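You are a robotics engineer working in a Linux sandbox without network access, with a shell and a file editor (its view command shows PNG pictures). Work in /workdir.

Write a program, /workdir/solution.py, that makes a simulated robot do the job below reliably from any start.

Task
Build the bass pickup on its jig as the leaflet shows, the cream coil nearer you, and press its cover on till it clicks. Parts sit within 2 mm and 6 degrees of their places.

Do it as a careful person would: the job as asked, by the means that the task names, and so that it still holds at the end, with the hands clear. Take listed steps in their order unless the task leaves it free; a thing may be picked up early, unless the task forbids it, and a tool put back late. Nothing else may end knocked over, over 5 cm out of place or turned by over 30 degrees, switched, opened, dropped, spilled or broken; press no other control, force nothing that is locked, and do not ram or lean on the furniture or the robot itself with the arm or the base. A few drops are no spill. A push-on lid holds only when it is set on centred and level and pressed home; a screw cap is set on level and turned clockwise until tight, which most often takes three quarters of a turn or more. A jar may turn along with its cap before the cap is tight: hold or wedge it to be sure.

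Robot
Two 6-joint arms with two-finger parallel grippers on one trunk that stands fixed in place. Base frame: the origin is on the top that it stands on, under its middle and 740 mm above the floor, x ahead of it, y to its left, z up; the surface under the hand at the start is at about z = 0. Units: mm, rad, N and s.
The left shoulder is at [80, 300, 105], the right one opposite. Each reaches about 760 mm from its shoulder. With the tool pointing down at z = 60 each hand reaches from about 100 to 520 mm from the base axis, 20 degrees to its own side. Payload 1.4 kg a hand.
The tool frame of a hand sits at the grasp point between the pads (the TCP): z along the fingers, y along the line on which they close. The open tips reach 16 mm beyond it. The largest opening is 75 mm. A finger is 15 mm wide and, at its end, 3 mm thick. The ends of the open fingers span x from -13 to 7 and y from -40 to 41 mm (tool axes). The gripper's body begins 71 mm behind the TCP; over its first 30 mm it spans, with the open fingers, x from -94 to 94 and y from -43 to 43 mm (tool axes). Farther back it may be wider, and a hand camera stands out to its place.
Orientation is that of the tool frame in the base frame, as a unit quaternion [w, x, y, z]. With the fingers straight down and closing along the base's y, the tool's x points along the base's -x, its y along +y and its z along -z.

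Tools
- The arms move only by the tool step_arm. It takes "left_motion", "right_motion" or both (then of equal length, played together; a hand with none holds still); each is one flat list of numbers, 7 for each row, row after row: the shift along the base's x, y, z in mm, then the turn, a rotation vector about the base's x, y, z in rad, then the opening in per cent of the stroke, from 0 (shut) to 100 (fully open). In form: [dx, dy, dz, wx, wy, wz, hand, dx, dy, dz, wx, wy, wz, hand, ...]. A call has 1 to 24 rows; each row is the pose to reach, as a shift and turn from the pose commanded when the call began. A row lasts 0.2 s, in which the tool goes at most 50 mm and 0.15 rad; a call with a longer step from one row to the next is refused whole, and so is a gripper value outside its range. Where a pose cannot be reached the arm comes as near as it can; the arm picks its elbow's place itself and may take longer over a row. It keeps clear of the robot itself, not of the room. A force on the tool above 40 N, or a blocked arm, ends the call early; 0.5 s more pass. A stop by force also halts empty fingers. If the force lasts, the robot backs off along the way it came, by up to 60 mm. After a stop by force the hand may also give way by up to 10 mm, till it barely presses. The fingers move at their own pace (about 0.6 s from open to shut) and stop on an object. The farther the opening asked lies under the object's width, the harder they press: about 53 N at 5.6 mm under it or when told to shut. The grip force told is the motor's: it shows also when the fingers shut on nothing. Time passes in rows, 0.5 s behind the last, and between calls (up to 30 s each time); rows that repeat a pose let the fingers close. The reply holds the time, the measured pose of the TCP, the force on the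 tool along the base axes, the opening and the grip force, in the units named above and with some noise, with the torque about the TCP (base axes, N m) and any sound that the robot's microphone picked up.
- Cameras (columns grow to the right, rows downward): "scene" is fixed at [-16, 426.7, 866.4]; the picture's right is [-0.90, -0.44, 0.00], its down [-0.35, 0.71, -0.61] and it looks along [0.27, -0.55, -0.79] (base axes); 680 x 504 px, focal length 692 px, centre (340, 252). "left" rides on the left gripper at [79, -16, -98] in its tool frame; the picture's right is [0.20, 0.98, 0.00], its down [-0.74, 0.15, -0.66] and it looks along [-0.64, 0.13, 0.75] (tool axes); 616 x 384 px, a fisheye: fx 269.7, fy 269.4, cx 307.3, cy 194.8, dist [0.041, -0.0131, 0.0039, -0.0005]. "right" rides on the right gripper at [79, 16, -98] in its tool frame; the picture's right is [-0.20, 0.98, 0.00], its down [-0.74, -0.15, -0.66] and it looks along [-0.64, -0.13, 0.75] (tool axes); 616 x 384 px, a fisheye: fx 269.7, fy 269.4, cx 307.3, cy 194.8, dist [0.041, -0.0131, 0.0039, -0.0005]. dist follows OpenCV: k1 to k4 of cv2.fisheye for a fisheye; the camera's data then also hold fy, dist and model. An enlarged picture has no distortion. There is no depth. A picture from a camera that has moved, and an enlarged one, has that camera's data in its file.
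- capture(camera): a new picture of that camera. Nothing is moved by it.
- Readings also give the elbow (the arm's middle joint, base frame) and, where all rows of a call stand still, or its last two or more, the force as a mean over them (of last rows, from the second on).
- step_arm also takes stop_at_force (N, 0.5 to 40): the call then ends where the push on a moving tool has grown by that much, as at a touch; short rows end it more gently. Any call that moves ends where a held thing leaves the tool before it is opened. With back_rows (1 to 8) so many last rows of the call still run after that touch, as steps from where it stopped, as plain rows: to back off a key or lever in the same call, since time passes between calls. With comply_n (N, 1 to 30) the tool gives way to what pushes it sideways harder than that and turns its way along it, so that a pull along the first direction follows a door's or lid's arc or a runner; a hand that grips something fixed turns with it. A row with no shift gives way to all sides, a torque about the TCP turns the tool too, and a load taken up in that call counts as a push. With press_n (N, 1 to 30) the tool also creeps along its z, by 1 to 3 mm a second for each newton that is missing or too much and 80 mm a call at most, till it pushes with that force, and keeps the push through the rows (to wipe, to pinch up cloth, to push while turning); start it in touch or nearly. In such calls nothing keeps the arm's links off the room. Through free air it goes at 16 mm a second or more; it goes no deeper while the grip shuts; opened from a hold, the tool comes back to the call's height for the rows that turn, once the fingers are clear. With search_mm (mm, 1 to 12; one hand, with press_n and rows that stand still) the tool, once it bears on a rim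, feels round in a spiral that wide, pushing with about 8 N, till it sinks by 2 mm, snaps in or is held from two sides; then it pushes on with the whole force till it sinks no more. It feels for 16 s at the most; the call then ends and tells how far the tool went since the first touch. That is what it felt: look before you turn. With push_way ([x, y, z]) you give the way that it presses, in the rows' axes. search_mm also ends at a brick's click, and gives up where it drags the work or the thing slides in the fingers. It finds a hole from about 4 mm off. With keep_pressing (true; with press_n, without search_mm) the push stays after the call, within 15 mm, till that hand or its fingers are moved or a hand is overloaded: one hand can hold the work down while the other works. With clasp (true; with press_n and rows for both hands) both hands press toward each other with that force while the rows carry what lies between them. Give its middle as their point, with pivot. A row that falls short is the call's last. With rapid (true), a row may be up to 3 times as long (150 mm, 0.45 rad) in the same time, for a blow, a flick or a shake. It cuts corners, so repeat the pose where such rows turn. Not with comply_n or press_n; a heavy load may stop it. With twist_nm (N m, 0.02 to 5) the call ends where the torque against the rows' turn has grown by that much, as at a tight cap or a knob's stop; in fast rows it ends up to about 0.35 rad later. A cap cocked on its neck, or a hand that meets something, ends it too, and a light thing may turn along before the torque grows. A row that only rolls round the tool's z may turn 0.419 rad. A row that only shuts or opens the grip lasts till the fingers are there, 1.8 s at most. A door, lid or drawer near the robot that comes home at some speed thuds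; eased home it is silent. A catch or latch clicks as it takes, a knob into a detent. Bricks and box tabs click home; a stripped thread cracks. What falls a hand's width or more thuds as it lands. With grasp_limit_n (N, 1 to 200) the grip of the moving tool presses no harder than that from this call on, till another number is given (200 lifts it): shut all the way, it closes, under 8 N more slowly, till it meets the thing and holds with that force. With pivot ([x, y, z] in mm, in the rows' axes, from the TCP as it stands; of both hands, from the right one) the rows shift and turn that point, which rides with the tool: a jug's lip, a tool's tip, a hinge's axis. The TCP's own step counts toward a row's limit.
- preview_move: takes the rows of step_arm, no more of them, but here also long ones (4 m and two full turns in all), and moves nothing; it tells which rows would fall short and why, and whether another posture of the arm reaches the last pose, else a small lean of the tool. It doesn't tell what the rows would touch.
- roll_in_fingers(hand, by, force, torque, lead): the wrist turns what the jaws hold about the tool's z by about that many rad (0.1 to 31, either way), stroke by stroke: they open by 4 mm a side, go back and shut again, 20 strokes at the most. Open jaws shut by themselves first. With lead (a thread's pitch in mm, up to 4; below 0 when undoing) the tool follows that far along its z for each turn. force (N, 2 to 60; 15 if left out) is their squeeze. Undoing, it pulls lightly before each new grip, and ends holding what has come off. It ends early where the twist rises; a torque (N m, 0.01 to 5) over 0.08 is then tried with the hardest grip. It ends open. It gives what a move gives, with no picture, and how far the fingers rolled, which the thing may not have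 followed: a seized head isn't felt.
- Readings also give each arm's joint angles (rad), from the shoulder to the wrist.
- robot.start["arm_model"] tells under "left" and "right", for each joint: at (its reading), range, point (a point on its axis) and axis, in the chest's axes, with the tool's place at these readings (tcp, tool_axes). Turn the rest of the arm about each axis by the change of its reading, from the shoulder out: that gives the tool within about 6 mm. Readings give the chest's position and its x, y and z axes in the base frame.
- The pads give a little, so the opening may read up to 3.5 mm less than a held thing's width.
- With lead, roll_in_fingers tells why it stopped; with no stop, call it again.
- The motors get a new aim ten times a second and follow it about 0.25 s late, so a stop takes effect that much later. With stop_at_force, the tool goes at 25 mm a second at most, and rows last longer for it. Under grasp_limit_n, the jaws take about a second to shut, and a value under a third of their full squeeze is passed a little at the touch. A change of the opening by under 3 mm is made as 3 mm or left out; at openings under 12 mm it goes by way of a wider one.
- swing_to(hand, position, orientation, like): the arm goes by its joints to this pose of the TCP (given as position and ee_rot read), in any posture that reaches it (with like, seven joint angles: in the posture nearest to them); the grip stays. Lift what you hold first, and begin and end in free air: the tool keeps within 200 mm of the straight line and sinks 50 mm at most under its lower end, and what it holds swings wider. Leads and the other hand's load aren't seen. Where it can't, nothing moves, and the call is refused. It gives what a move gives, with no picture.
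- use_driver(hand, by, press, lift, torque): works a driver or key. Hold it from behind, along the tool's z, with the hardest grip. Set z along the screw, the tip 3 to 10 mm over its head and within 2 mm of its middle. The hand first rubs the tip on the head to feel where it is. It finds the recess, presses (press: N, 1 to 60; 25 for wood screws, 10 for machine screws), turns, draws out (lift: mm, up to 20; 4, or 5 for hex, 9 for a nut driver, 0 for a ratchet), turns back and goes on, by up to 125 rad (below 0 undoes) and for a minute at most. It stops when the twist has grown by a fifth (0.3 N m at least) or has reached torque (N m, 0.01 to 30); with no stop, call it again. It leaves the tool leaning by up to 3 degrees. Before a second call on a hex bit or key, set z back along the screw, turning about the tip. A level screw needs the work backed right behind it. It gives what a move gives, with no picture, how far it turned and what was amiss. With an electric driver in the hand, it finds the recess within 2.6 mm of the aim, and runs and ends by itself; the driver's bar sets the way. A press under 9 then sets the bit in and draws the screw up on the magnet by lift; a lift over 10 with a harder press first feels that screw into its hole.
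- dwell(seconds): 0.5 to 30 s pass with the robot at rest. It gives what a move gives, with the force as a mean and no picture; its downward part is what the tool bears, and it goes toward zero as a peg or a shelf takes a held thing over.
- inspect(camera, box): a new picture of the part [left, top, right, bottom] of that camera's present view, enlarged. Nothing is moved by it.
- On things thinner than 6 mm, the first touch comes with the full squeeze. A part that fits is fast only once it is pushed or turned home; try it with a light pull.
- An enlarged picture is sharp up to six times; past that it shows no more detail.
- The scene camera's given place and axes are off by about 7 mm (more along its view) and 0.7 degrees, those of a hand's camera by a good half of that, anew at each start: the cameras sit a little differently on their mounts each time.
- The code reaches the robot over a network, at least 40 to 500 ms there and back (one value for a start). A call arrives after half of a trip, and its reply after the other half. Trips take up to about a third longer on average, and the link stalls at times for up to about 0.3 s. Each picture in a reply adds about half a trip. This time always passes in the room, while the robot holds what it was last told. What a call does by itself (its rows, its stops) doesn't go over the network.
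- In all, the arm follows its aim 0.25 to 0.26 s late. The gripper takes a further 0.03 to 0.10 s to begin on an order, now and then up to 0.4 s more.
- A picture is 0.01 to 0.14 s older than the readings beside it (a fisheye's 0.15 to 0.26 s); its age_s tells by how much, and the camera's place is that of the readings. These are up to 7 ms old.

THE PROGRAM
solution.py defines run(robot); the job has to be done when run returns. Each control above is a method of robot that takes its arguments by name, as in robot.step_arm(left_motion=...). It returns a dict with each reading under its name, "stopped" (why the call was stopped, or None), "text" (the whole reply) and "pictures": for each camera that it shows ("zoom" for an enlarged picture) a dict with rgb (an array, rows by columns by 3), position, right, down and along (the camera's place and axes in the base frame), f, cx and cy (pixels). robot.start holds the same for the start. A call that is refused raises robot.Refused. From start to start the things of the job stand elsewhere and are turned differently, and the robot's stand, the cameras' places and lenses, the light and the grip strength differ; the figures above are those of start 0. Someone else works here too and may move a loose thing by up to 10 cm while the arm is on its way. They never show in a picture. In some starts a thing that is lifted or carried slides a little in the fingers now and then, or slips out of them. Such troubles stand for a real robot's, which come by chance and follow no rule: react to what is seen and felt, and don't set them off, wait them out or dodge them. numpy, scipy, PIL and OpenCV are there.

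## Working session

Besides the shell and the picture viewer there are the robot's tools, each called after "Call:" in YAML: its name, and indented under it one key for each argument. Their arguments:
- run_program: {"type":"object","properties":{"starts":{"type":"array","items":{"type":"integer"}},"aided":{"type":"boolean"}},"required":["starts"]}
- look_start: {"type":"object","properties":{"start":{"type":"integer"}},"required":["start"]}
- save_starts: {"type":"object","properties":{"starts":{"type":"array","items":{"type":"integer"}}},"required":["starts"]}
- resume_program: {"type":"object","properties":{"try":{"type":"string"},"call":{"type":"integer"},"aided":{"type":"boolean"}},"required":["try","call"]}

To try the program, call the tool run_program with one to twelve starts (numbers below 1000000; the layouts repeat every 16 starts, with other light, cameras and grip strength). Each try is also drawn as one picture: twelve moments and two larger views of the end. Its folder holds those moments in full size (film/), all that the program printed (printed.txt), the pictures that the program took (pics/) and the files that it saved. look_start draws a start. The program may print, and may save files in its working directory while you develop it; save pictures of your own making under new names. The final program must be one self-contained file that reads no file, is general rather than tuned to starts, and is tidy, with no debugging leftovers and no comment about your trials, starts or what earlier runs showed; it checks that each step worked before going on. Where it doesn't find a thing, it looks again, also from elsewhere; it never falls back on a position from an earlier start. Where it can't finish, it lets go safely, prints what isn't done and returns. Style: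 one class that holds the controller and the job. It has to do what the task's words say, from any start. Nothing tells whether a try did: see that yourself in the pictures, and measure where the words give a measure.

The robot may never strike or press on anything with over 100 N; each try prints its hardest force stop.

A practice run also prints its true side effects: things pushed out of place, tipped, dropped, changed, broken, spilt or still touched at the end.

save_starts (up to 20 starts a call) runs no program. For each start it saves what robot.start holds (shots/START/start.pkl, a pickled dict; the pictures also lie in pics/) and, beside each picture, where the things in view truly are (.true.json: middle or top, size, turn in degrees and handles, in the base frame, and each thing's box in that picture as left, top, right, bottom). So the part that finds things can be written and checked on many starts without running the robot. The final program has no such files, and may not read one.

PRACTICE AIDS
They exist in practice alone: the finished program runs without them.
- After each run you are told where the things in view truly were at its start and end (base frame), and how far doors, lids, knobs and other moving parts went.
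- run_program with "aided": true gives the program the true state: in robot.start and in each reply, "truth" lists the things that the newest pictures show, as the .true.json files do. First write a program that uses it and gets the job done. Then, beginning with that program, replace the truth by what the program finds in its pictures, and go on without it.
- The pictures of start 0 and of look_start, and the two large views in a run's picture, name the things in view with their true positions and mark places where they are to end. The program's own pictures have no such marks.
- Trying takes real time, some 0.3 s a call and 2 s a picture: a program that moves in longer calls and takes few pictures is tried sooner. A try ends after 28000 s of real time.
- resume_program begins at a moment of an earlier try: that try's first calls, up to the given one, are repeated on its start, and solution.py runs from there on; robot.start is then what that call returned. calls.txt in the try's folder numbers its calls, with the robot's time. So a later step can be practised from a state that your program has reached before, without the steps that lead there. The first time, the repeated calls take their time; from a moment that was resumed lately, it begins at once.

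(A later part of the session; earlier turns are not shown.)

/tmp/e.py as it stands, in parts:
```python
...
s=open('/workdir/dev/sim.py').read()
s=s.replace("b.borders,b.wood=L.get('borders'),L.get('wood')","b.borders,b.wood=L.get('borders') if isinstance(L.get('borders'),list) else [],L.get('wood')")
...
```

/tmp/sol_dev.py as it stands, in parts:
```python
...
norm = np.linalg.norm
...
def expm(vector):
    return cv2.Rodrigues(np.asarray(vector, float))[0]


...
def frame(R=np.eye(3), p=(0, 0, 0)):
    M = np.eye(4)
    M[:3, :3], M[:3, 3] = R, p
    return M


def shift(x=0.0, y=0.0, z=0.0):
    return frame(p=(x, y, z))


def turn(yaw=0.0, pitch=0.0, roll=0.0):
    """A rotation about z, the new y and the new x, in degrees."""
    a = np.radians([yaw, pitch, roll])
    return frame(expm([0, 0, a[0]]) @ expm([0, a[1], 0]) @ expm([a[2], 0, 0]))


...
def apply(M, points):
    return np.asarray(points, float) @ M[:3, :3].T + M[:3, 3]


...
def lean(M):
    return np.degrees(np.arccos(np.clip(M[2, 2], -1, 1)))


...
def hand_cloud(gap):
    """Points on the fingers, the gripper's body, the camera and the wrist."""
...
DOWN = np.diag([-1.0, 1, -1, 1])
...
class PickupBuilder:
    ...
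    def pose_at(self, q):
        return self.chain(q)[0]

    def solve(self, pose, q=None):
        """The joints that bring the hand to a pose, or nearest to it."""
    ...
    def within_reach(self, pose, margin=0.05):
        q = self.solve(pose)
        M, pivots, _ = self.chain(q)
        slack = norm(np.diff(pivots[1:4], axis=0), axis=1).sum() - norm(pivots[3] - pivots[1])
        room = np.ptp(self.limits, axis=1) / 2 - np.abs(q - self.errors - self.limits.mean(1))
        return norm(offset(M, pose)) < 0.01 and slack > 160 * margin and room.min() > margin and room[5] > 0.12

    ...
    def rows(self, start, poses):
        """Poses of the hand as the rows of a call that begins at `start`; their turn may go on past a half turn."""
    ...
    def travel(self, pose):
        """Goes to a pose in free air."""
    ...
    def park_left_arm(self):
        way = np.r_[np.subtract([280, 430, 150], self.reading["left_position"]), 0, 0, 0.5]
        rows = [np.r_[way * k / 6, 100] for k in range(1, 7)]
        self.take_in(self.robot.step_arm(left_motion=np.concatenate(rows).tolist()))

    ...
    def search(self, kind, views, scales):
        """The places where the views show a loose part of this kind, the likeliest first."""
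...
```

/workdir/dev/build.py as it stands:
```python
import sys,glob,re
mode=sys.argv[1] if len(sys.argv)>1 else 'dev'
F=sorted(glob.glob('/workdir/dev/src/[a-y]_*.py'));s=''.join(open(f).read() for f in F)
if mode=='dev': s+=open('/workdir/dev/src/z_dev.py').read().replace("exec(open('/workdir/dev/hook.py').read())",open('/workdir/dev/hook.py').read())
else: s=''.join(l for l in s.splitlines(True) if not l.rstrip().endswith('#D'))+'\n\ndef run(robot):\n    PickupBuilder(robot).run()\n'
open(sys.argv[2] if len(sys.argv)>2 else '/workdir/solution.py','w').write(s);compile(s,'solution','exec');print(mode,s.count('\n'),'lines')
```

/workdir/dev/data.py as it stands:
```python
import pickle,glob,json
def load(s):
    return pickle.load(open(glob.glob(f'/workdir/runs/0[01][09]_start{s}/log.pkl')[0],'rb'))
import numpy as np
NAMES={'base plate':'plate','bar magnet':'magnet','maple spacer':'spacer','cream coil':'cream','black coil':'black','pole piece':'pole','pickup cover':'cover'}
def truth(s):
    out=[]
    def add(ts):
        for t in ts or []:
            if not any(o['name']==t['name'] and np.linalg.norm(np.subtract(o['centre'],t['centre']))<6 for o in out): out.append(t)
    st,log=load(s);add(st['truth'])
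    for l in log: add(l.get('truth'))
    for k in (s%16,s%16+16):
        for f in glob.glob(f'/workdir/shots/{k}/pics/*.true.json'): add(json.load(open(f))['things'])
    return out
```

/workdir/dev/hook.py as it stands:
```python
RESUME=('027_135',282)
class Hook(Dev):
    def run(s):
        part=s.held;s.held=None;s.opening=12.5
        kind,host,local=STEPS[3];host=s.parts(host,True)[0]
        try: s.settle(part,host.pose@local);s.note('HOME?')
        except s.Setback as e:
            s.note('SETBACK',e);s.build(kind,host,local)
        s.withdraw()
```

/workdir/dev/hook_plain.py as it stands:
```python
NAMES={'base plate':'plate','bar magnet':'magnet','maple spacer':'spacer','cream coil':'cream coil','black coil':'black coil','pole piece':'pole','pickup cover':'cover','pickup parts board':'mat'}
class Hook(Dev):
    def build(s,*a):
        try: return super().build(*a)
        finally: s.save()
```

```bash
cd /workdir; cut -c1-200 runs/029_start135/notes.txt | grep -v touch
```

```text
286 SEAT [ 3.05  0.53  1.53  0.94 -1.47  0.63] 3.09 2.45 [0.5  0.73 0.73 0.76 0.66 0.71 0.72 0.71 0.96 0.95 0.94 0.94]
286 SETBACK the spacer is not home
286 == spacer [ 238.31 -136.44   21.63] 1.76 583.60
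286 plan 1.85 1.76 90.27 13.00 0.00 0
288 track 0.83 0.03 22.29
290 track 0.81 0.00 22.05
293 felt -1.12 [-0.5  0.   5.1]
297 down [0.49 0.24 1.22] [ 0.2 -0.1  0.7]
298 down [-0.6   0.04 -1.17] [1.  0.1 0.5]
299 down [ 0.39 -0.61 -0.34] [0.3 2.1 0.2]
300 grip 4.00 37.30
300 grasp [-0.    0.33  0.    0.14 -0.    0.28]
302 held 0.82 [-1.71 -0.11  0.02  0.18  0.01  0.15] [0.51 0.82 0.85]
308 jig 0.24
311 held 0.85 [ 2.3  -0.07  0.03  0.11 -0.01  0.1 ] [0.74 0.85 0.  ]
311 aim [ 1.29 -0.37 35.15 -0.14  2.98  0.32] 1.78
313 held 0.81 [ 0.01  0.01 -0.01 -0.03 -0.05 -0.02] [0.81 0.67 0.81]
313 aim [ 0.01  1.69  6.52 -0.04  0.22  0.13] 1.75
315 held 0.85 [-0.   -0.01  0.    0.02 -0.03 -0.02] [0.85 0.69 0.  ]
315 aim [ 0.99  0.28  6.91 -0.07  0.04  0.  ] 0.56
324 HEIGHT -0.90 0.80 [-1.1 -1.7  3.3]
330 SEAT [ 0.57  0.08  0.58  0.44 -0.06 -0.1 ] 0.57 0.63 [0.89 0.88 0.89 0.88 0.87 0.9  0.9  0.93 0.82 0.84 0.88 0.85]
331 END t 678.10
```

```bash
cd /workdir; cp dev/hook_plain.py dev/hook.py; python3 dev/build.py dev; cat > dev/n.sh <<'E'
#!/bin/bash
# brief notes of a run
grep -E "==|SETBACK|!!|aside|STOP|END|SEAT|FELT|cal |plan|HEIGHT" runs/$1/notes.txt | grep -v "force on the tool changed" | sed -E 's/\[[^]]*\]$//; s/ +/ /g' | cut -c1-${2:-150}
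E
chmod +x dev/n.sh
```

```text
dev 1789 lines
```

Call:
run_program:
  starts: [159,156,137,132]

```text
start 159: the program ran to its end; ended at 1625 s after 1646 calls; force stops 0; side effects: none; picture: runs/030_start159/film.png
truly, at the start (base frame, mm): base plate middle [185.0, 16.0, 7.0], turned -179.0 degrees; bar magnet middle [274.0, -14.0, 18.0], turned -90.0 degrees; maple spacer middle [363.0, -132.0, 18.0], turned -90.0 degrees; maple spacer middle [329.0, -132.0, 18.0], turned -90.0 degrees; cream coil middle [416.0, -259.0, 7.0], turned -88.0 degrees; black coil middle [8.0, -88.0, 7.0], turned 27.0 degrees; pole piece middle [351.0, -354.0, 12.0], turned -162.0 degrees; pole piece middle [-19.0, -149.0, 12.0], turned 74.0 degrees; pole piece middle [338.0, -78.0, 20.0], turned -174.0 degrees; pole piece middle [110.0, -238.0, 12.0], turned -140.0 degrees; pole piece middle [424.0, -78.0, 12.0], turned 7.0 degrees; pole piece middle [257.0, -248.0, 20.0], turned 102.0 degrees; pole piece middle [309.0, -167.0, 20.0], turned 174.0 degrees; pickup cover middle [202.0, -297.0, 11.0], turned -94.0 degrees; leaflet middle [541.0, 423.0, 133.0], turned -90.0 degrees; soundhole humidifier middle [358.0, -468.0, 37.0], turned -90.0 degrees
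truly, at the end (base frame, mm): base plate middle [167.0, -132.0, 25.0], turned -90.0 degrees; bar magnet middle [167.0, -132.0, 23.0], turned -90.0 degrees; maple spacer middle [147.0, -132.0, 23.0], turned -90.0 degrees; cream coil middle [155.0, -133.0, 32.0], turned 90.0 degrees; black coil middle [179.0, -132.0, 32.0], turned -90.0 degrees; pole piece middle [178.0, -161.0, 32.0], turned 105.0 degrees; pole piece middle [178.0, -142.0, 32.0], turned -138.0 degrees; pole piece middle [155.0, -123.0, 32.0], turned -82.0 degrees; pole piece middle [110.0, -238.0, 12.0], turned -140.0 degrees; pole piece middle [179.0, -104.0, 32.0], turned -79.0 degrees; pole piece middle [178.0, -123.0, 32.0], turned -48.0 degrees; pole piece middle [155.0, -104.0, 32.0], turned -100.0 degrees; pole piece middle [155.0, -142.0, 32.0], turned 33.0 degrees; pickup cover middle [202.0, -297.0, 11.0], turned -94.0 degrees; long tone bar middle [351.0, 555.0, 7.0], turned 0.0 degrees; transverse bar middle [339.0, 593.0, 9.0], turned 0.0 degrees
Trying again: no grasp of the pole is within reach.
Trying again: the pole slipped out of the fingers.
Trying again: no grasp of the pole is within reach.
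Trying again: no grasp of the pole is within reach.
Trying again: the fingers did not get down beside the pole.
Trying again: no grasp of the pole is within reach.
Trying again: no grasp of the pole is within reach.
Trying again: the fingers did not get down beside the pole.
Trying again: no grasp of the pole is within reach.
Trying again: no grasp of the pole is within reach.
Trying again: no grasp of the pole is within reach.
Trying again: no grasp of the pole is within reach.
Trying again: no grasp of the pole is within reach.
Trying again: the fingers did not get down beside the pole.
Trying again: the pole is not where it was seen.
Trying again: no grasp of the pole is within reach.
Trying again: no grasp of the pole is within reach.
Stopped: the pole could not be put in its place. Not fitted: pole, cover.

start 156: the program ran to its end; ended at 983 s after 474 calls; force stops 0; side effects: none; picture: runs/030_start156/film.png
truly, at the start (base frame, mm): base plate middle [454.0, -231.0, 11.0], turned -89.0 degrees; bar magnet middle [324.0, 36.0, 18.0], turned -90.0 degrees; maple spacer middle [413.0, -82.0, 18.0], turned -90.0 degrees; maple spacer middle [379.0, -82.0, 18.0], turned -90.0 degrees; cream coil middle [114.0, 109.0, 7.0], turned -96.0 degrees; black coil middle [98.0, -85.0, 7.0], turned -46.0 degrees; pole piece middle [288.0, 89.0, 5.0], turned 91.0 degrees; pole piece middle [310.0, -211.0, 20.0], turned 87.0 degrees; pole piece middle [387.0, 32.0, 20.0], turned -37.0 degrees; pole piece middle [166.0, -261.0, 12.0], turned 138.0 degrees; pole piece middle [468.0, 17.0, 12.0], turned 23.0 degrees; pole piece middle [151.0, -185.0, 12.0], turned -125.0 degrees; pole piece middle [226.0, 66.0, 12.0], turned 13.0 degrees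; pole piece middle [272.0, -286.0, 12.0], turned 37.0 degrees; pickup cover middle [352.0, -347.0, 11.0], turned -178.0 degrees; soundhole humidifier middle [408.0, -418.0, 37.0], turned -90.0 degrees
truly, at the end (base frame, mm): base plate middle [217.0, -82.0, 25.0], turned 90.0 degrees; bar magnet middle [217.0, -82.0, 23.0], turned -90.0 degrees; maple spacer middle [236.0, -82.0, 23.0], turned -89.0 degrees; maple spacer middle [197.0, -82.0, 23.0], turned -90.0 degrees; cream coil middle [206.0, -83.0, 32.0], turned -90.0 degrees; black coil middle [229.0, -82.0, 32.0], turned 90.0 degrees; pole piece middle [206.0, -111.0, 32.0], turned -11.0 degrees; pole piece middle [206.0, -73.0, 32.0], turned 102.0 degrees; pole piece middle [206.0, -92.0, 32.0], turned -156.0 degrees; pole piece middle [229.0, -91.0, 32.0], turned 169.0 degrees; pole piece middle [229.0, -111.0, 32.0], turned 170.0 degrees; pole piece middle [206.0, -54.0, 32.0], turned 117.0 degrees; pole piece middle [229.0, -53.0, 32.0], turned -168.0 degrees; pole piece middle [229.0, -72.0, 32.0], turned 12.0 degrees; pickup cover middle [217.0, -82.0, 31.0], turned -90.0 degrees; pickup parts board middle [367.0, -82.0, 8.0], turned -90.0 degrees
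The pickup is built and its cover has clicked home.

start 137: the program ran to its end; ended at 1144 s after 537 calls; force stops 0; side effects: none; picture: runs/030_start137/film.png
truly, at the start (base frame, mm): base plate middle [177.0, 62.0, 20.0], turned 163.0 degrees; bar magnet middle [374.0, 36.0, 18.0], turned -90.0 degrees; maple spacer middle [463.0, -82.0, 18.0], turned -90.0 degrees; maple spacer middle [429.0, -82.0, 18.0], turned -90.0 degrees; cream coil middle [277.0, 77.0, 7.0], turned -121.0 degrees; black coil middle [161.0, 38.0, 7.0], turned -106.0 degrees; pole piece middle [493.0, -265.0, 5.0], turned -90.0 degrees; pole piece middle [206.0, -229.0, 12.0], turned -7.0 degrees; pole piece middle [335.0, -22.0, 12.0], turned -157.0 degrees; pole piece middle [248.0, -232.0, 12.0], turned -33.0 degrees; pole piece middle [215.0, -68.0, 12.0], turned 169.0 degrees; pole piece middle [364.0, -308.0, 12.0], turned 135.0 degrees; pole piece middle [301.0, -187.0, 12.0], turned 62.0 degrees; pole piece middle [506.0, 68.0, 12.0], turned -108.0 degrees; pickup cover middle [125.0, -120.0, 11.0], turned -140.0 degrees; guitar polish bottle middle [399.0, -418.0, 45.0], turned -90.0 degrees
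truly, at the end (base frame, mm): base plate middle [267.0, -82.0, 25.0], turned 90.0 degrees; bar magnet middle [268.0, -81.0, 23.0], turned -90.0 degrees; maple spacer middle [287.0, -82.0, 23.0], turned -90.0 degrees; maple spacer middle [248.0, -81.0, 23.0], turned -90.0 degrees; cream coil middle [256.0, -81.0, 32.0], turned -90.0 degrees; black coil middle [279.0, -82.0, 32.0], turned -90.0 degrees; pole piece middle [256.0, -110.0, 32.0], turned 101.0 degrees; pole piece middle [279.0, -91.0, 32.0], turned -143.0 degrees; pole piece middle [279.0, -53.0, 32.0], turned -154.0 degrees; pole piece middle [256.0, -53.0, 32.0], turned 75.0 degrees; pole piece middle [279.0, -72.0, 32.0], turned 169.0 degrees; pole piece middle [279.0, -111.0, 32.0], turned 60.0 degrees; pole piece middle [256.0, -72.0, 32.0], turned 149.0 degrees; pole piece middle [256.0, -91.0, 32.0], turned -47.0 degrees; pickup cover middle [267.0, -82.0, 31.0], turned -89.0 degrees; pickup parts board middle [417.0, -82.0, 8.0], turned -90.0 degrees
The pickup is built and its cover has clicked home.

start 132: the program ran to its end; ended at 1267 s after 591 calls; force stops 0; side effects: none; picture: runs/030_start132/film.png
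truly, at the start (base frame, mm): base plate middle [439.0, 87.0, 19.0], turned -74.0 degrees; bar magnet middle [374.0, 36.0, 18.0], turned -90.0 degrees; maple spacer middle [463.0, -82.0, 18.0], turned -90.0 degrees; maple spacer middle [429.0, -82.0, 18.0], turned -90.0 degrees; cream coil middle [310.0, 70.0, 7.0], turned -64.0 degrees; black coil middle [148.0, -152.0, 7.0], turned 155.0 degrees; pole piece middle [419.0, -321.0, 12.0], turned 144.0 degrees; pole piece middle [492.0, -205.0, 12.0], turned 48.0 degrees; pole piece middle [227.0, -165.0, 12.0], turned 113.0 degrees; pole piece middle [519.0, -84.0, 12.0], turned -98.0 degrees; pole piece middle [238.0, 115.0, 12.0], turned -165.0 degrees; pole piece middle [246.0, -194.0, 12.0], turned 92.0 degrees; pole piece middle [262.0, -239.0, 12.0], turned -148.0 degrees; pole piece middle [280.0, -285.0, 12.0], turned -92.0 degrees; pickup cover middle [208.0, -270.0, 11.0], turned -83.0 degrees; guitar polish bottle middle [399.0, -418.0, 45.0], turned -90.0 degrees
truly, at the end (base frame, mm): base plate middle [267.0, -82.0, 25.0], turned -90.0 degrees; bar magnet middle [267.0, -82.0, 23.0], turned -90.0 degrees; maple spacer middle [248.0, -82.0, 23.0], turned -90.0 degrees; maple spacer middle [286.0, -82.0, 23.0], turned -90.0 degrees; cream coil middle [256.0, -82.0, 32.0], turned -90.0 degrees; black coil middle [279.0, -82.0, 32.0], turned -89.0 degrees; pole piece middle [256.0, -73.0, 32.0], turned 144.0 degrees; pole piece middle [256.0, -111.0, 32.0], turned 47.0 degrees; pole piece middle [279.0, -54.0, 32.0], turned 34.0 degrees; pole piece middle [279.0, -111.0, 32.0], turned -25.0 degrees; pole piece middle [256.0, -92.0, 32.0], turned -127.0 degrees; pole piece middle [256.0, -54.0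, 32.0], turned 14.0 degrees; pole piece middle [279.0, -92.0, 32.0], turned -146.0 degrees; pole piece middle [278.0, -73.0, 32.0], turned -79.0 degrees; pickup cover middle [267.0, -82.0, 31.0], turned -90.0 degrees; pickup parts board middle [417.0, -82.0, 8.0], turned -90.0 degrees
Trying again: the fingers did not close on the plate.
The pickup is built and its cover has clicked home.
```

```bash
cd /workdir; dev/n.sh 030_start159 200 | awk '$1>230' | grep -v "SEAT\|HEIGHT" | head -90; grep preview runs/030_start159/notes.txt | awk '$1>600' | sed -E 's/row [0-9, ]+\(//' | cut -c1-170 | head -30
```

```text
235 == cream coil [ 411.7 -266.27 -2.48] 0.38 450.50
235 plan 1.70 0.38 -88.72 38 3.15 0
285 FELT -0.84
286 == pole [422. -84. 0.] 0.00 550.70
286 plan 1.73 0.00 90.00 25.50 3.25 0
302 !! None the right tool went since the first touch: 
305 == pole [ 15. -149. 0.] 0.00 600.20
306 plan 2.10 0.00 0.00 25.50 3.25 0
325 !! stopped in row 2 (right hand): it sank and bears again, or is held from two sides; the commanded pose is now the measured one the right tool went since the first touch: [4.3, 0.8, -13.2] / stop
328 == pole [ -21. -148. 0.] 0.00 645.90
329 plan 2.10 0.00 -150.00 25.50 3.25 0
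352 !! stopped in row 2 (right hand): it sank and bears again, or is held from two sides; the commanded pose is now the measured one the right tool went since the first touch: [2.5, -0.4, -11.7] / sto
355 == pole [ 107. -241. 0.] 0.00 700.20
433 SETBACK no grasp of the pole is within reach 
433 == pole [ 343. -361. 0.] 0.00 700.20
433 plan 2.10 0.00 90.00 25.50 3.25 0
448 !! stopped in row 2 (right hand): it sank and bears again, or is held from two sides; the commanded pose is now the measured one the right tool went since the first touch: [1.4, 0.5, -16.5] / stop
451 == pole [ 305. -172. 8.] 0.00 771.50
451 plan 1.73 0.00 75.00 25.50 3.25 0
462 !! stopped in row 7 (right hand): the held thing left the tool; the commanded pose is now the measured one stopped in row 7 (right hand): the held thing left the tool; the commanded pose is now th
462 SETBACK the pole slipped out of the fingers 
462 == pole [ 252. -253. 8.] 0.00 790.30
462 plan 1.73 0.00 15.00 25.50 3.25 0
478 !! None the right tool went since the first touch: 
481 == pole [337. -83. 8.] 0.00 841.20
481 plan 2.10 0.00 90.00 25.50 3.25 0
499 !! None the right tool went since the first touch: 
502 == pole [ 107. -241. 0.] 0.00 891.90
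580 SETBACK no grasp of the pole is within reach 
580 == pole [ 107. -241. 0.] 0.00 891.90
658 SETBACK no grasp of the pole is within reach 
684 == pole [ 106. -240. 0.] 0.00 1006.60
730 plan 23.50 28.00 -60.00 25.50 8.67 15
734 !! None right hand out of reach, approached as far as the arm can: row 1 (row 1: the arm would meet the robot's body; short by 10.0 mm and 0.0 rad)
736 !! None right hand out of reach, approached as far as the arm can: row 1 (row 1: the arm would meet the robot's body; short by 5.0 mm and 0.0 rad)
737 !! None right hand out of reach, approached as far as the arm can: row 1 (row 1: the arm would meet the robot's body; short by 4.0 mm and 0.0 rad)
737 SETBACK the fingers did not get down beside the pole 
737 == pole [ 257. -138. 8.] 0.00 1047.70
739 plan 2.10 0.00 0.00 25.50 3.25 0
756 !! None the right tool went since the first touch: 
759 == pole [ 103.81 -244.29 0.16] 0.04 1100.00
837 SETBACK no grasp of the pole is within reach 
837 == pole [ 103.81 -244.29 0.16] 0.04 1100.00
915 SETBACK no grasp of the pole is within reach 
941 == pole [ 107. -241. 0.] 0.00 1213.10
984 plan 23.51 28.00 -60.00 25.50 8.67 14
988 !! None right hand out of reach, approached as far as the arm can: row 1 (row 1: the arm would meet the robot's body; short by 9.0 mm and 0.0 rad)
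990 !! None right hand out of reach, approached as far as the arm can: row 1 (row 1: the arm would meet the robot's body; short by 5.0 mm and 0.0 rad)
991 !! None right hand out of reach, approached as far as the arm can: row 1 (row 1: the arm would meet the robot's body; short by 4.0 mm and 0.0 rad)
991 SETBACK the fingers did not get down beside the pole 
991 == pole [ 103.66 -244.23 0.18] 0.04 1253.30
1070 SETBACK no grasp of the pole is within reach 
1070 == pole [ 103.66 -244.23 0.18] 0.04 1254.50
1148 SETBACK no grasp of the pole is within reach 
1174 == pole [ 107. -241. 0.] 0.00 1356.20
1252 SETBACK no grasp of the pole is within reach 
1252 == pole [ 107. -241. 0.] 0.00 1356.20
1330 SETBACK no grasp of the pole is within reach 
1330 == pole [ 107. -241. 0.] 0.00 1356.20
1408 SETBACK no grasp of the pole is within reach 
1433 == pole [ 106. -240. 0.] 0.00 1503.20
1479 plan 23.52 28.00 90.00 25.50 8.67 15
1483 !! None right hand out of reach, approached as far as the arm can: row 1 (row 1: the arm would meet the robot's body; short by 9.0 mm and 0.0 rad)
1485 !! None right hand out of reach, approached as far as the arm can: row 1 (row 1: the arm would meet the robot's body; short by 5.0 mm and 0.0 rad)
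1486 !! None right hand out of reach, approached as far as the arm can: row 1 (row 1: the arm would meet the robot's body; short by 3.0 mm and 0.0 rad)
1486 SETBACK the fingers did not get down beside the pole 
1486 == pole [441. 199. 0.] 0.00 1545.00
1487 plan 14.93 39.00 45.00 25.50 7.58 0
1489 SETBACK the pole is not where it was seen 
1489 == pole [ 103.54 -240.82 0.58] 0.02 1554.70
1567 SETBACK no grasp of the pole is within reach 
1567 == pole [ 103.54 -240.82 0.58] 0.02 1554.70
1645 SETBACK no grasp of the pole is within reach 
1645 STOP Traceback (most recent call last):
1646 END t 1624.80
601 preview right hand would fall short: row 12: the arm would meet the robot's body; short by 12.0 mm and 0.0 rad; no clear posture reaches the last 
602 preview right hand would fall short: row 2: the arm would meet the robot's body; short by 11.0 mm and 0.175 rad; no clear posture 
603 preview right hand would fall short: row 7: the arm would meet the robot's body; short by 16.0 mm and 0.157 rad; no clear posture reaches the las
604 preview right hand would fall short: row 12: the arm would meet the robot's body; short by 12.0 mm and 0.017 rad; no clear posture reaches the las
605 preview right hand would fall short: row 6: the arm would meet the robot's body; short by 11.0 mm and 0.052 rad; no clear posture reaches the 
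606 preview right hand would fall short: row 6: the arm would meet the robot's body; short by 10.0 mm and 0.052 rad; no clear posture reaches the 
607 preview right hand would fall short: row 11: the arm would meet the robot's body; short by 7.0 mm and 0.035 rad; no clear posture reaches the 
608 preview right hand would fall short: row 8: the arm would meet the robot's body; short by 5.0 mm and 0.0 rad; no clear p
609 preview right hand would fall short: row 8: the arm would meet the robot's body; short by 12.0 mm and 0.0 rad; no clear posture reaches the last pos
610 preview right hand would fall short: row 12: the arm would meet the robot's body; short by 10.0 mm and 0.0 rad; no clear posture reaches the last 
611 preview right hand would fall short: row 5: the arm would meet the robot's body; short by 11.0 mm and 0.07 rad; no clear posture reaches th
612 preview right hand would fall short: row 5: the arm would meet the robot's body; short by 8.0 mm and 0.035 rad; no clear posture reaches th
613 preview right hand would fall short: row 10: the arm would meet the robot's body; short by 6.0 mm and 0.035 rad; no clear posture reaches 
614 preview right hand would fall short: row 8: the arm would meet the robot's body; short by 10.0 mm and 0.0 rad; no clear posture reaches the last pos
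615 preview right hand would fall short: row 8: the arm would meet the robot's body; short by 10.0 mm and 0.0 rad; no clear posture reaches the last pos
616 preview right hand would fall short: row 12: the arm would meet the robot's body; short by 10.0 mm and 0.0 rad; no clear posture reaches the last 
617 preview right hand would fall short: row 5: the arm would meet the robot's body; short by 7.0 mm and 0.175 rad;
618 preview right hand would fall short: row 6: the arm would meet the robot's body; short by 24.0 mm and 0.14 rad; no clear posture reaches the l
619 preview right hand would fall short: row 11: the arm would meet the robot's body; short by 9.0 mm and 0.052 rad; no clear posture reaches the 
620 preview right hand would fall short: row 5: the arm would meet the robot's body; short by 7.0 mm and 0.052 rad; no clear posture reaches th
621 preview right hand would fall short: row 5: the arm would meet the robot's body; short by 8.0 mm and 0.052 rad; no clear posture reaches th
622 preview right hand would fall short: row 10: the arm would meet the robot's body; short by 7.0 mm and 0.035 rad; no clear posture reaches 
623 preview right hand would fall short: row 8: the arm would meet the robot's body; short by 10.0 mm and 0.0 rad; no clear posture reaches the last pos
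624 preview right hand would fall short: row 8: the arm would meet the robot's body; short by 10.0 mm and 0.0 rad; no clear posture reaches the last pos
625 preview right hand would fall short: row 12: the arm would meet the robot's body; short by 10.0 mm and 0.0 rad; no clear posture reaches the last 
626 preview right hand would fall short: row 8: the arm would meet the robot's body; short by 9.0 mm and 0.0 rad; no clear posture reaches the last pose
627 preview right hand would fall short: row 8: the arm would meet the robot's body; short by 9.0 mm and 0.0 rad; no clear posture reaches the last pose
628 preview right hand would fall short: row 12: the arm would meet the robot's body; short by 9.0 mm and 0.0 rad; no clear posture reaches the last p
629 preview right hand would fall short: row 6: the arm would meet the robot's body; short by 7.0 mm and 0.035 rad; no clear posture reaches the l
630 preview right hand would fall short: row 7: the arm would meet the robot's body; short by 34.0 mm and 0.192 rad; no clear posture reaches the las
```

```bash
cd /workdir; cat > dev/hook.py <<'E'
class Hook(Dev):
    def run(s):
        import re
        s.park_left_arm();rng=np.random.default_rng(1);out=[]
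        s.travel(shift(200,-180,90)@turn(45)@DOWN)
        def probe(kind,F,away,gap):
            S=shift(*away*80)@F
            if not(s.within_reach(F,.02) and s.within_reach(S,.02)): return False
            s.opening=gap;qs=s.solve(S);q1=s.solve(shift(*away*130)@shift(z=40)@F) if s.within_reach(shift(*away*130)@shift(z=40)@F,0) else qs
            mid=np.r_[s.q[0],q1[1:]] if kind=='m' else (s.q+q1)/2
            poses=[s.pose_at(q) for q in list(np.linspace(s.q,mid,4)[1:])+list(np.linspace(mid,q1,4)[1:])]+[S]+[shift(*away*d)@F for d in np.arange(70,-1,-5)]
            try: t=s.robot.preview_move(right_motion=s.rows(s.pose_at(s.q),poses))['text']
            except s.robot.Refused as e: t='ref '+str(e)
            out.append((kind,F,away,gap,t));return True
        n=0
        while n<260:
            b=np.radians(rng.uniform(-20,130));away=np.array([np.cos(b),np.sin(b),0]);t=np.array([-away[1],away[0],0])
            R=expm(t*np.radians(rng.uniform(10,60)))@expm(away*np.radians(rng.normal(0,8)))
            F=frame(R,s.shoulder[:3,3]+away*rng.uniform(45,60)+[0,0,rng.uniform(2,22)])@turn(np.degrees(b)+rng.uniform(-120,120))@DOWN
            n+=probe('s',F,away,rng.choice([14.5,25.5,38]))
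        n=0
        while n<260:
            b=np.radians(rng.uniform(-110,40));away=np.array([np.cos(b),np.sin(b),0]);t=np.array([-away[1],away[0],0])
            R=expm(t*np.radians(rng.uniform(-15,45)))@expm(away*np.radians(rng.normal(0,15)))
            F=frame(R,away*rng.uniform(55,85)+[0,0,rng.choice([rng.uniform(2,20),rng.uniform(2,20),rng.uniform(20,130)])])@turn(rng.uniform(0,360))@DOWN
            n+=probe('m',F,away,rng.choice([14.5,38,68]))
        pickle.dump(out,open('probe.pkl','wb'))
E
python3 dev/build.py dev
```

```text
dev 1811 lines
```

Call:
run_program:
  starts: [159]
  aided: true

```text
start 159: the program ran to its end; ended at 126 s after 522 calls; force stops 0; side effects: none; picture: runs/031_start159/film.png
truly, at the start (base frame, mm): base plate middle [185.0, 16.0, 7.0], turned -179.0 degrees; bar magnet middle [274.0, -14.0, 18.0], turned -90.0 degrees; maple spacer middle [363.0, -132.0, 18.0], turned -90.0 degrees; maple spacer middle [329.0, -132.0, 18.0], turned -90.0 degrees; cream coil middle [416.0, -259.0, 7.0], turned -88.0 degrees; black coil middle [8.0, -88.0, 7.0], turned 27.0 degrees; pole piece middle [351.0, -354.0, 12.0], turned -162.0 degrees; pole piece middle [-19.0, -149.0, 12.0], turned 74.0 degrees; pole piece middle [338.0, -78.0, 20.0], turned -174.0 degrees; pole piece middle [110.0, -238.0, 12.0], turned -140.0 degrees; pole piece middle [424.0, -78.0, 12.0], turned 7.0 degrees; pole piece middle [257.0, -248.0, 20.0], turned 102.0 degrees; pole piece middle [309.0, -167.0, 20.0], turned 174.0 degrees; pickup cover middle [202.0, -297.0, 11.0], turned -94.0 degrees; leaflet middle [541.0, 423.0, 133.0], turned -90.0 degrees; soundhole humidifier middle [358.0, -468.0, 37.0], turned -90.0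 degrees
truly, at the end (base frame, mm): base plate middle [185.0, 16.0, 7.0], turned -179.0 degrees; bar magnet middle [274.0, -14.0, 18.0], turned -90.0 degrees; maple spacer middle [363.0, -132.0, 18.0], turned -90.0 degrees; maple spacer middle [329.0, -132.0, 18.0], turned -90.0 degrees; cream coil middle [416.0, -259.0, 7.0], turned -88.0 degrees; black coil middle [8.0, -88.0, 7.0], turned 27.0 degrees; pole piece middle [351.0, -354.0, 12.0], turned -162.0 degrees; pole piece middle [-19.0, -149.0, 12.0], turned 74.0 degrees; pole piece middle [338.0, -78.0, 20.0], turned -174.0 degrees; pole piece middle [110.0, -238.0, 12.0], turned -140.0 degrees; pole piece middle [424.0, -78.0, 12.0], turned 7.0 degrees; pole piece middle [16.0, -149.0, 12.0], turned -46.0 degrees; pole piece middle [257.0, -248.0, 20.0], turned 102.0 degrees; pole piece middle [309.0, -167.0, 20.0], turned 174.0 degrees; pickup cover middle [202.0, -297.0, 11.0], turned -94.0 degrees; pickup parts board middle [317.0, -132.0, 8.0], turned -90.0 degrees
```

```bash
cd /workdir; cp dev/hook_plain.py dev/hook.py; cat > dev/pr.py <<'E'
exec(open('/workdir/dev/sim.py').read())
import re
O=pickle.load(open('/workdir/runs/031_start159/probe.pkl','rb'));B={'s':[],'m':[]}
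for kind,F,away,gap,t in O:
    m=re.search(r'row (\d+): ([^;]*); short by ([\d.]+) mm and ([\d.]+) rad',t)
    if not m: B[kind].append((F,away,gap,'free'));continue
    r=int(m[1])
    if r<=7 or 'body' not in m[2]: continue
    B[kind].append((shift(*away*(70-5*(r-8)+min(float(m[3]),5)))@F,away,gap,'hit'))
if __name__=='__main__':
  print({k:(len(v),sum(x[3]=='free' for x in v)) for k,v in B.items()});print(O[0][4]);
  sh=np.array([80,-300.])
  for F,away,gap,l in B['s'][:70]:
    c=hand_cloud(gap);P=apply(F,c);r=norm(P[:,:2]-sh,axis=1)
    print(l,'r%.0f z%.0f gap%.0f'%(norm(F[:2,3]-sh),F[2,3],gap),'lean%.0f'%(180-lean(F)),'x.out %.2f'%(F[:3,0]@away),'b%.0f'%np.degrees(np.arctan2(away[1],away[0])),[int(r[(P[:,2]>=a)&(P[:,2]<b)].min(initial=999)) for a,b in((-20,20),(20,45),(45,70),(70,100),(100,130),(130,200))])
E
python3 dev/pr.py
```

```text
{'s': (152, 16), 'm': (165, 73)}
every row is in reach
free r43 z13 gap38 lean38 x.out -0.58 b41 [32, 26, 41, 53, 82, 83]
hit r121 z12 gap26 lean24 x.out 0.05 b61 [106, 106, 112, 111, 110, 126]
hit r54 z7 gap26 lean43 x.out 0.00 b-11 [42, 44, 60, 67, 99, 126]
hit r113 z16 gap26 lean48 x.out -0.19 b57 [118, 101, 116, 133, 142, 154]
hit r50 z19 gap38 lean50 x.out 0.02 b9 [61, 35, 43, 61, 81, 143]
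hit r112 z16 gap38 lean24 x.out -0.15 b51 [127, 91, 97, 97, 102, 117]
hit r82 z21 gap14 lean21 x.out -0.09 b22 [88, 72, 77, 74, 68, 81]
hit r40 z8 gap38 lean51 x.out -0.39 b-11 [30, 27, 53, 74, 78, 77]
hit r64 z10 gap26 lean30 x.out 0.06 b7 [50, 51, 60, 64, 64, 83]
hit r81 z19 gap26 lean46 x.out -0.61 b37 [81, 75, 91, 112, 150, 83]
free r36 z5 gap14 lean23 x.out -0.81 b-9 [28, 31, 41, 50, 38, 46]
hit r95 z19 gap26 lean44 x.out -0.34 b43 [100, 84, 98, 115, 123, 112]
hit r51 z8 gap26 lean29 x.out -0.67 b47 [36, 38, 48, 52, 87, 73]
hit r64 z18 gap38 lean39 x.out -0.40 b27 [74, 48, 57, 67, 76, 89]
hit r63 z17 gap38 lean36 x.out -0.82 b-0 [62, 60, 76, 91, 123, 37]
hit r46 z17 gap26 lean35 x.out -0.78 b-17 [44, 41, 57, 79, 106, 23]
hit r89 z6 gap14 lean35 x.out -0.80 b47 [82, 91, 106, 123, 79, 58]
hit r88 z11 gap14 lean21 x.out 0.37 b-13 [76, 75, 75, 66, 101, 80]
hit r73 z7 gap14 lean17 x.out -0.64 b34 [62, 63, 64, 54, 83, 65]
free r34 z3 gap38 lean47 x.out -0.67 b-5 [33, 41, 64, 86, 66, 53]
hit r34 z6 gap38 lean29 x.out -0.81 b3 [27, 32, 46, 59, 34, 31]
hit r116 z3 gap14 lean15 x.out -0.27 b50 [105, 106, 104, 94, 101, 108]
free r33 z12 gap38 lean25 x.out -0.88 b5 [27, 28, 37, 46, 36, 39]
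hit r119 z15 gap14 lean23 x.out -0.87 b73 [112, 113, 122, 131, 151, 57]
hit r44 z2 gap14 lean21 x.out -0.80 b-12 [35, 41, 47, 54, 42, 49]
hit r47 z4 gap38 lean42 x.out -0.48 b-11 [33, 34, 52, 61, 96, 122]
hit r65 z18 gap26 lean34 x.out -0.46 b58 [74, 50, 60, 69, 72, 94]
hit r60 z7 gap38 lean34 x.out 0.09 b10 [40, 42, 53, 58, 87, 89]
hit r54 z10 gap14 lean42 x.out -0.50 b51 [44, 46, 63, 75, 101, 114]
hit r107 z21 gap38 lean24 x.out -0.74 b50 [112, 95, 103, 109, 118, 55]
free r32 z13 gap14 lean46 x.out -0.61 b22 [24, 26, 47, 70, 76, 55]
hit r72 z18 gap14 lean24 x.out -0.74 b4 [68, 62, 72, 79, 82, 31]
hit r53 z17 gap38 lean19 x.out -0.66 b13 [44, 34, 40, 45, 48, 60]
hit r74 z5 gap14 lean38 x.out -0.46 b34 [65, 70, 85, 95, 85, 82]
hit r99 z18 gap26 lean23 x.out 0.40 b43 [106, 81, 78, 75, 72, 87]
hit r60 z6 gap14 lean41 x.out -0.83 b27 [54, 61, 78, 93, 64, 37]
hit r64 z7 gap26 lean25 x.out -0.41 b-16 [47, 49, 52, 55, 57, 41]
hit r67 z16 gap38 lean17 x.out -0.73 b34 [79, 48, 51, 49, 51, 61]
hit r72 z12 gap38 lean55 x.out -0.60 b61 [70, 68, 102, 131, 117, 102]
hit r61 z17 gap26 lean46 x.out 0.13 b42 [68, 47, 60, 74, 82, 108]
hit r102 z17 gap26 lean23 x.out -0.25 b55 [112, 86, 92, 91, 90, 105]
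hit r56 z6 gap38 lean43 x.out 0.28 b25 [40, 39, 50, 61, 97, 140]
hit r91 z12 gap26 lean17 x.out 0.03 b-9 [75, 76, 75, 66, 94, 76]
hit r74 z19 gap26 lean36 x.out -0.69 b61 [68, 61, 72, 86, 117, 77]
hit r82 z9 gap26 lean58 x.out -0.58 b56 [75, 87, 120, 170, 123, 105]
hit r49 z10 gap38 lean49 x.out -0.55 b31 [59, 34, 48, 65, 105, 153]
hit r33 z5 gap14 lean50 x.out -0.62 b-15 [28, 34, 55, 72, 84, 105]
hit r98 z5 gap38 lean15 x.out -0.34 b45 [76, 76, 71, 67, 80, 88]
hit r55 z14 gap38 lean41 x.out -0.76 b23 [52, 55, 76, 96, 124, 42]
hit r82 z4 gap26 lean51 x.out -0.63 b67 [77, 94, 121, 166, 115, 95]
hit r62 z9 gap14 lean50 x.out -0.31 b59 [54, 56, 75, 91, 121, 164]
hit r53 z19 gap26 lean34 x.out -0.46 b-3 [60, 38, 49, 61, 67, 49]
hit r62 z8 gap26 lean26 x.out -0.60 b17 [48, 49, 57, 60, 59, 71]
hit r74 z15 gap14 lean28 x.out -0.85 b52 [64, 66, 76, 87, 111, 54]
hit r128 z11 gap38 lean53 x.out -0.33 b86 [138, 114, 135, 150, 195, 221]
hit r86 z8 gap26 lean16 x.out -0.29 b-15 [69, 69, 66, 60, 69, 71]
hit r63 z20 gap14 lean41 x.out 0.40 b1 [66, 54, 59, 69, 74, 99]
free r38 z10 gap26 lean50 x.out -0.63 b16 [32, 37, 65, 93, 73, 56]
hit r94 z5 gap38 lean18 x.out 0.41 b-9 [71, 69, 67, 63, 96, 79]
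hit r31 z2 gap38 lean55 x.out -0.48 b20 [21, 23, 51, 70, 100, 123]
hit r93 z21 gap14 lean46 x.out -0.50 b44 [94, 86, 101, 121, 132, 101]
free r38 z2 gap38 lean53 x.out -0.63 b-11 [35, 52, 80, 124, 66, 58]
free r40 z2 gap26 lean53 x.out -0.65 b-12 [37, 51, 80, 98, 75, 69]
hit r50 z5 gap14 lean47 x.out -0.28 b-4 [41, 49, 65, 76, 104, 143]
hit r111 z20 gap14 lean46 x.out -0.32 b57 [112, 102, 117, 134, 140, 141]
hit r122 z19 gap14 lean23 x.out -0.06 b58 [127, 111, 116, 115, 109, 124]
hit r80 z6 gap14 lean47 x.out -0.48 b36 [72, 80, 102, 121, 107, 83]
hit r57 z3 gap14 lean28 x.out -0.43 b9 [46, 52, 58, 57, 75, 111]
hit r43 z16 gap38 lean26 x.out -0.70 b13 [37, 27, 36, 47, 53, 61]
hit r119 z10 gap26 lean45 x.out 0.06 b64 [106, 106, 122, 132, 165, 207]
```

```bash
cd /workdir; python3 dev/build.py dev; wc -l dev/src/*.py; cat dev/src/g_job.py
```

```text
dev 1789 lines
  100 dev/src/a_head.py
  241 dev/src/b_model.py
  220 dev/src/c_vision.py
  289 dev/src/d_arm.py
  151 dev/src/e_see.py
  193 dev/src/f_find.py
  119 dev/src/g_job.py
  398 dev/src/h_hand.py
   73 dev/src/z_dev.py
 1784 total
    # -------------------------------------------------------------------- planning

    def awkwardness(self, hand, gap, part):
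        """A cost for a hand that is near other things."""
        cloud = hand_cloud(gap)
        points = apply(shift(z=1.5) @ hand, cloud)
        near = [thing for thing in self.things if thing is not part
                and (thing.kind in ("bench", "mat") or norm(thing.pose[:2, 3] - hand[:2, 3]) < 240)]
        room = np.array([distances(thing, points) for thing in near] + [self.headroom(points)])
        room = (room + 0.07 * cloud[:, 2]).min(1)
        return (np.exp((1 - np.maximum(room, -2)) / 1.5) + 10 * np.maximum(-room, 0)).sum()

    def grasps(self, part):
        """The ways to take a part: its pose in the hand, and a cost."""
        kind = KINDS[part.kind]
        if part.kind != "pole":
            for tilt, along in product(TILTS, range(-27, 28, 9)):
                dip = 5.6 * abs(np.sin(np.radians(tilt)))
                yield inv(shift(along, 0, kind.grip + dip) @ turn(0, -tilt) @ DOWN), (along / kind.leeway) ** 2
        elif lean(part.pose) > 45:
            for tilt in (48, 55, 62, 70):
                yield lying_grasp(tilt), 0
        else:
            for tilt, roll in [(tilt, 0) for tilt in TILTS] + list(product((0, -12), (-18, 18, -28, 28))):
                yield inv(shift(z=kind.grip) @ turn(0, -tilt, roll) @ DOWN), abs(roll) / 2

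    def alike(self, kind, pose):
        """The poses in which a part looks the same."""
        if kind == "pole" and lean(pose) > 45:
            level = shift(*apply(pose, (0, 0, 12))) @ turn(np.degrees(np.arctan2(pose[1, 2], pose[0, 2])))
            return [level @ turn(yaw, 90) @ turn(spin) @ shift(z=-12) for yaw in (0, 180) for spin in (0, 180)]
        return [pose @ turn(yaw) for yaw in range(0, 360, 15 if kind == "pole" else 180)]

    def best_reachable(self, options, rise):
        """The cheapest of (cost, hand pose, ...) that the arm reaches, and from above."""
        for option in sorted(options, key=lambda option: option[0]):
            hand = option[1]
            if self.within_reach(hand) and self.within_reach(shift(z=rise) @ hand, 0.02):
                return option
        return None

    def hover(self, hand):
        """The pose in free air from which the hand goes down to this one, if the arm reaches both."""
        if self.within_reach(hand, 0.035) and self.within_reach(shift(z=12) @ hand, 0.015):
            return self.raised(hand, max(CRUISE - hand[2, 3], 20))
        return None

    def plan_release(self, part, grasp, seat):
        """A cost, the hand's pose with the part seated, that pose of the part, and the height to let go at."""
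        kind, options = KINDS[part.kind], []
        gap = max(kind.width + 6, 12.5)
        fingers = hand_cloud(gap)
        for pose in self.alike(part.kind, seat):
            hand = pose @ inv(grasp)
            if self.within_reach(hand):
                lifts = np.arange(0, kind.drop + 0.01, kind.drop / 12)
                points = apply(hand, fingers) + lifts[:, None, None] * [0, 0, 1]
                free = self.clearance(points, part).min(1) > -0.05
                lift = lifts[free.argmax()] if free.any() else kind.drop
                cost = self.awkwardness(shift(z=lift) @ hand, gap, part) + steepness(hand) + lift / 3
                options.append((cost, hand, pose, lift))
        return self.best_reachable(options, kind.lead + 12)

    def ranked_picks(self, part, seat, grasps=None):
        """Yields the ways to take a part, and to bring it to its seat if one is given, the cheapest first."""
        picks, ready, releases = [], [], {}
        for grasp, cost in grasps or self.grasps(part):
            for pose, spare in product(self.alike(part.kind, part.pose), (16, 8, 5)):
                hand = pose @ inv(grasp)
                repeats = sum(same_place(hand, old) for old in self.tried)
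                picks.append(Record(cost=cost + steepness(hand) + 4 * repeats + 16 / spare - 1,
                                    hand=hand, gap=min(span(part, grasp) + spare, 75), grasp=grasp))
        for pick in sorted(picks, key=lambda pick: pick.cost):
            while ready and ready[0].cost <= pick.cost:
                yield ready.pop(0)
            pick.over = self.hover(pick.hand) if lean(pick.hand) > 120 else None
            if pick.over is not None:
                if id(pick.grasp) not in releases:
                    releases[id(pick.grasp)] = (0,) if seat is None else self.plan_release(part, pick.grasp, seat)
                if releases[id(pick.grasp)]:
                    pick.lift = releases[id(pick.grasp)][-1]  #D
                    pick.cost += self.awkwardness(pick.hand, pick.gap, part) + releases[id(pick.grasp)][0]
                    ready = sorted(ready + [pick], key=lambda other: other.cost)
        yield from ready

    def plan_pick(self, part, seat, grasps):
        """The best way to take a part that the robot permits, also a little nearer to its body."""
        refused = []
        for pick in self.ranked_picks(part, seat, grasps):
            if pick.cost > 250 or len(refused) > 25:
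                break
            if any(same_place(pick.hand, hand, 2) for hand in refused):
                continue
            inward = min([body.pose[:2, 3] - pick.hand[:2, 3] for body in self.body], key=norm)
            last = (self.as_read(pick.hand), self.as_read(shift(*5 * inward / norm(inward), -2) @ pick.hand))
            if self.route(pick.over, last):
                self.note("plan", pick.cost, 180 - lean(pick.hand), heading(pick.hand @ DOWN), pick.gap, pick.lift, len(refused))  #D
                part.pose = pick.hand @ pick.grasp
                return pick
            refused.append(pick.hand)
        raise self.Setback(f"no grasp of the {part.kind} is within reach")

    def free_spot(self, part, attitude, grasps):
        """A pose in this attitude on the open bench, at which these grasps of a part are easy."""
        places = self.grid(20).reshape(-1, 3)
        others = [thing for thing in self.things if thing is not part and thing.kind != "bench"]
        room = np.min([distances(thing, places + [0, 0, 3]) for thing in others] + [self.inland(places) - 10]
                      + [distances(thing, places) - 70 for thing in self.body], axis=0)
        costs = np.maximum(60 - room, 0) / 5 + np.abs(norm(places - self.shoulder[:3, 3], axis=1) - 250) / 40
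        options = []
        for k, yaw in product(np.argsort(costs)[:16], range(0, 360, 30)):
            pose = shift(*places[k]) @ turn(yaw) @ attitude
            hands = [(pose @ inv(grasp), min(span(part, grasp) + 16, 75)) for grasp in grasps]
            if all(self.hover(hand) is not None and not self.near_body([self.as_read(hand)]) for hand, _ in hands):
                options.append((costs[k] + sum(self.awkwardness(hand, gap, part) for hand, gap in hands), pose))
        if not options:
            raise self.Setback(f"there is no free place to set the {part.kind} down")
        return min(options, key=lambda option: option[0])[1]
```

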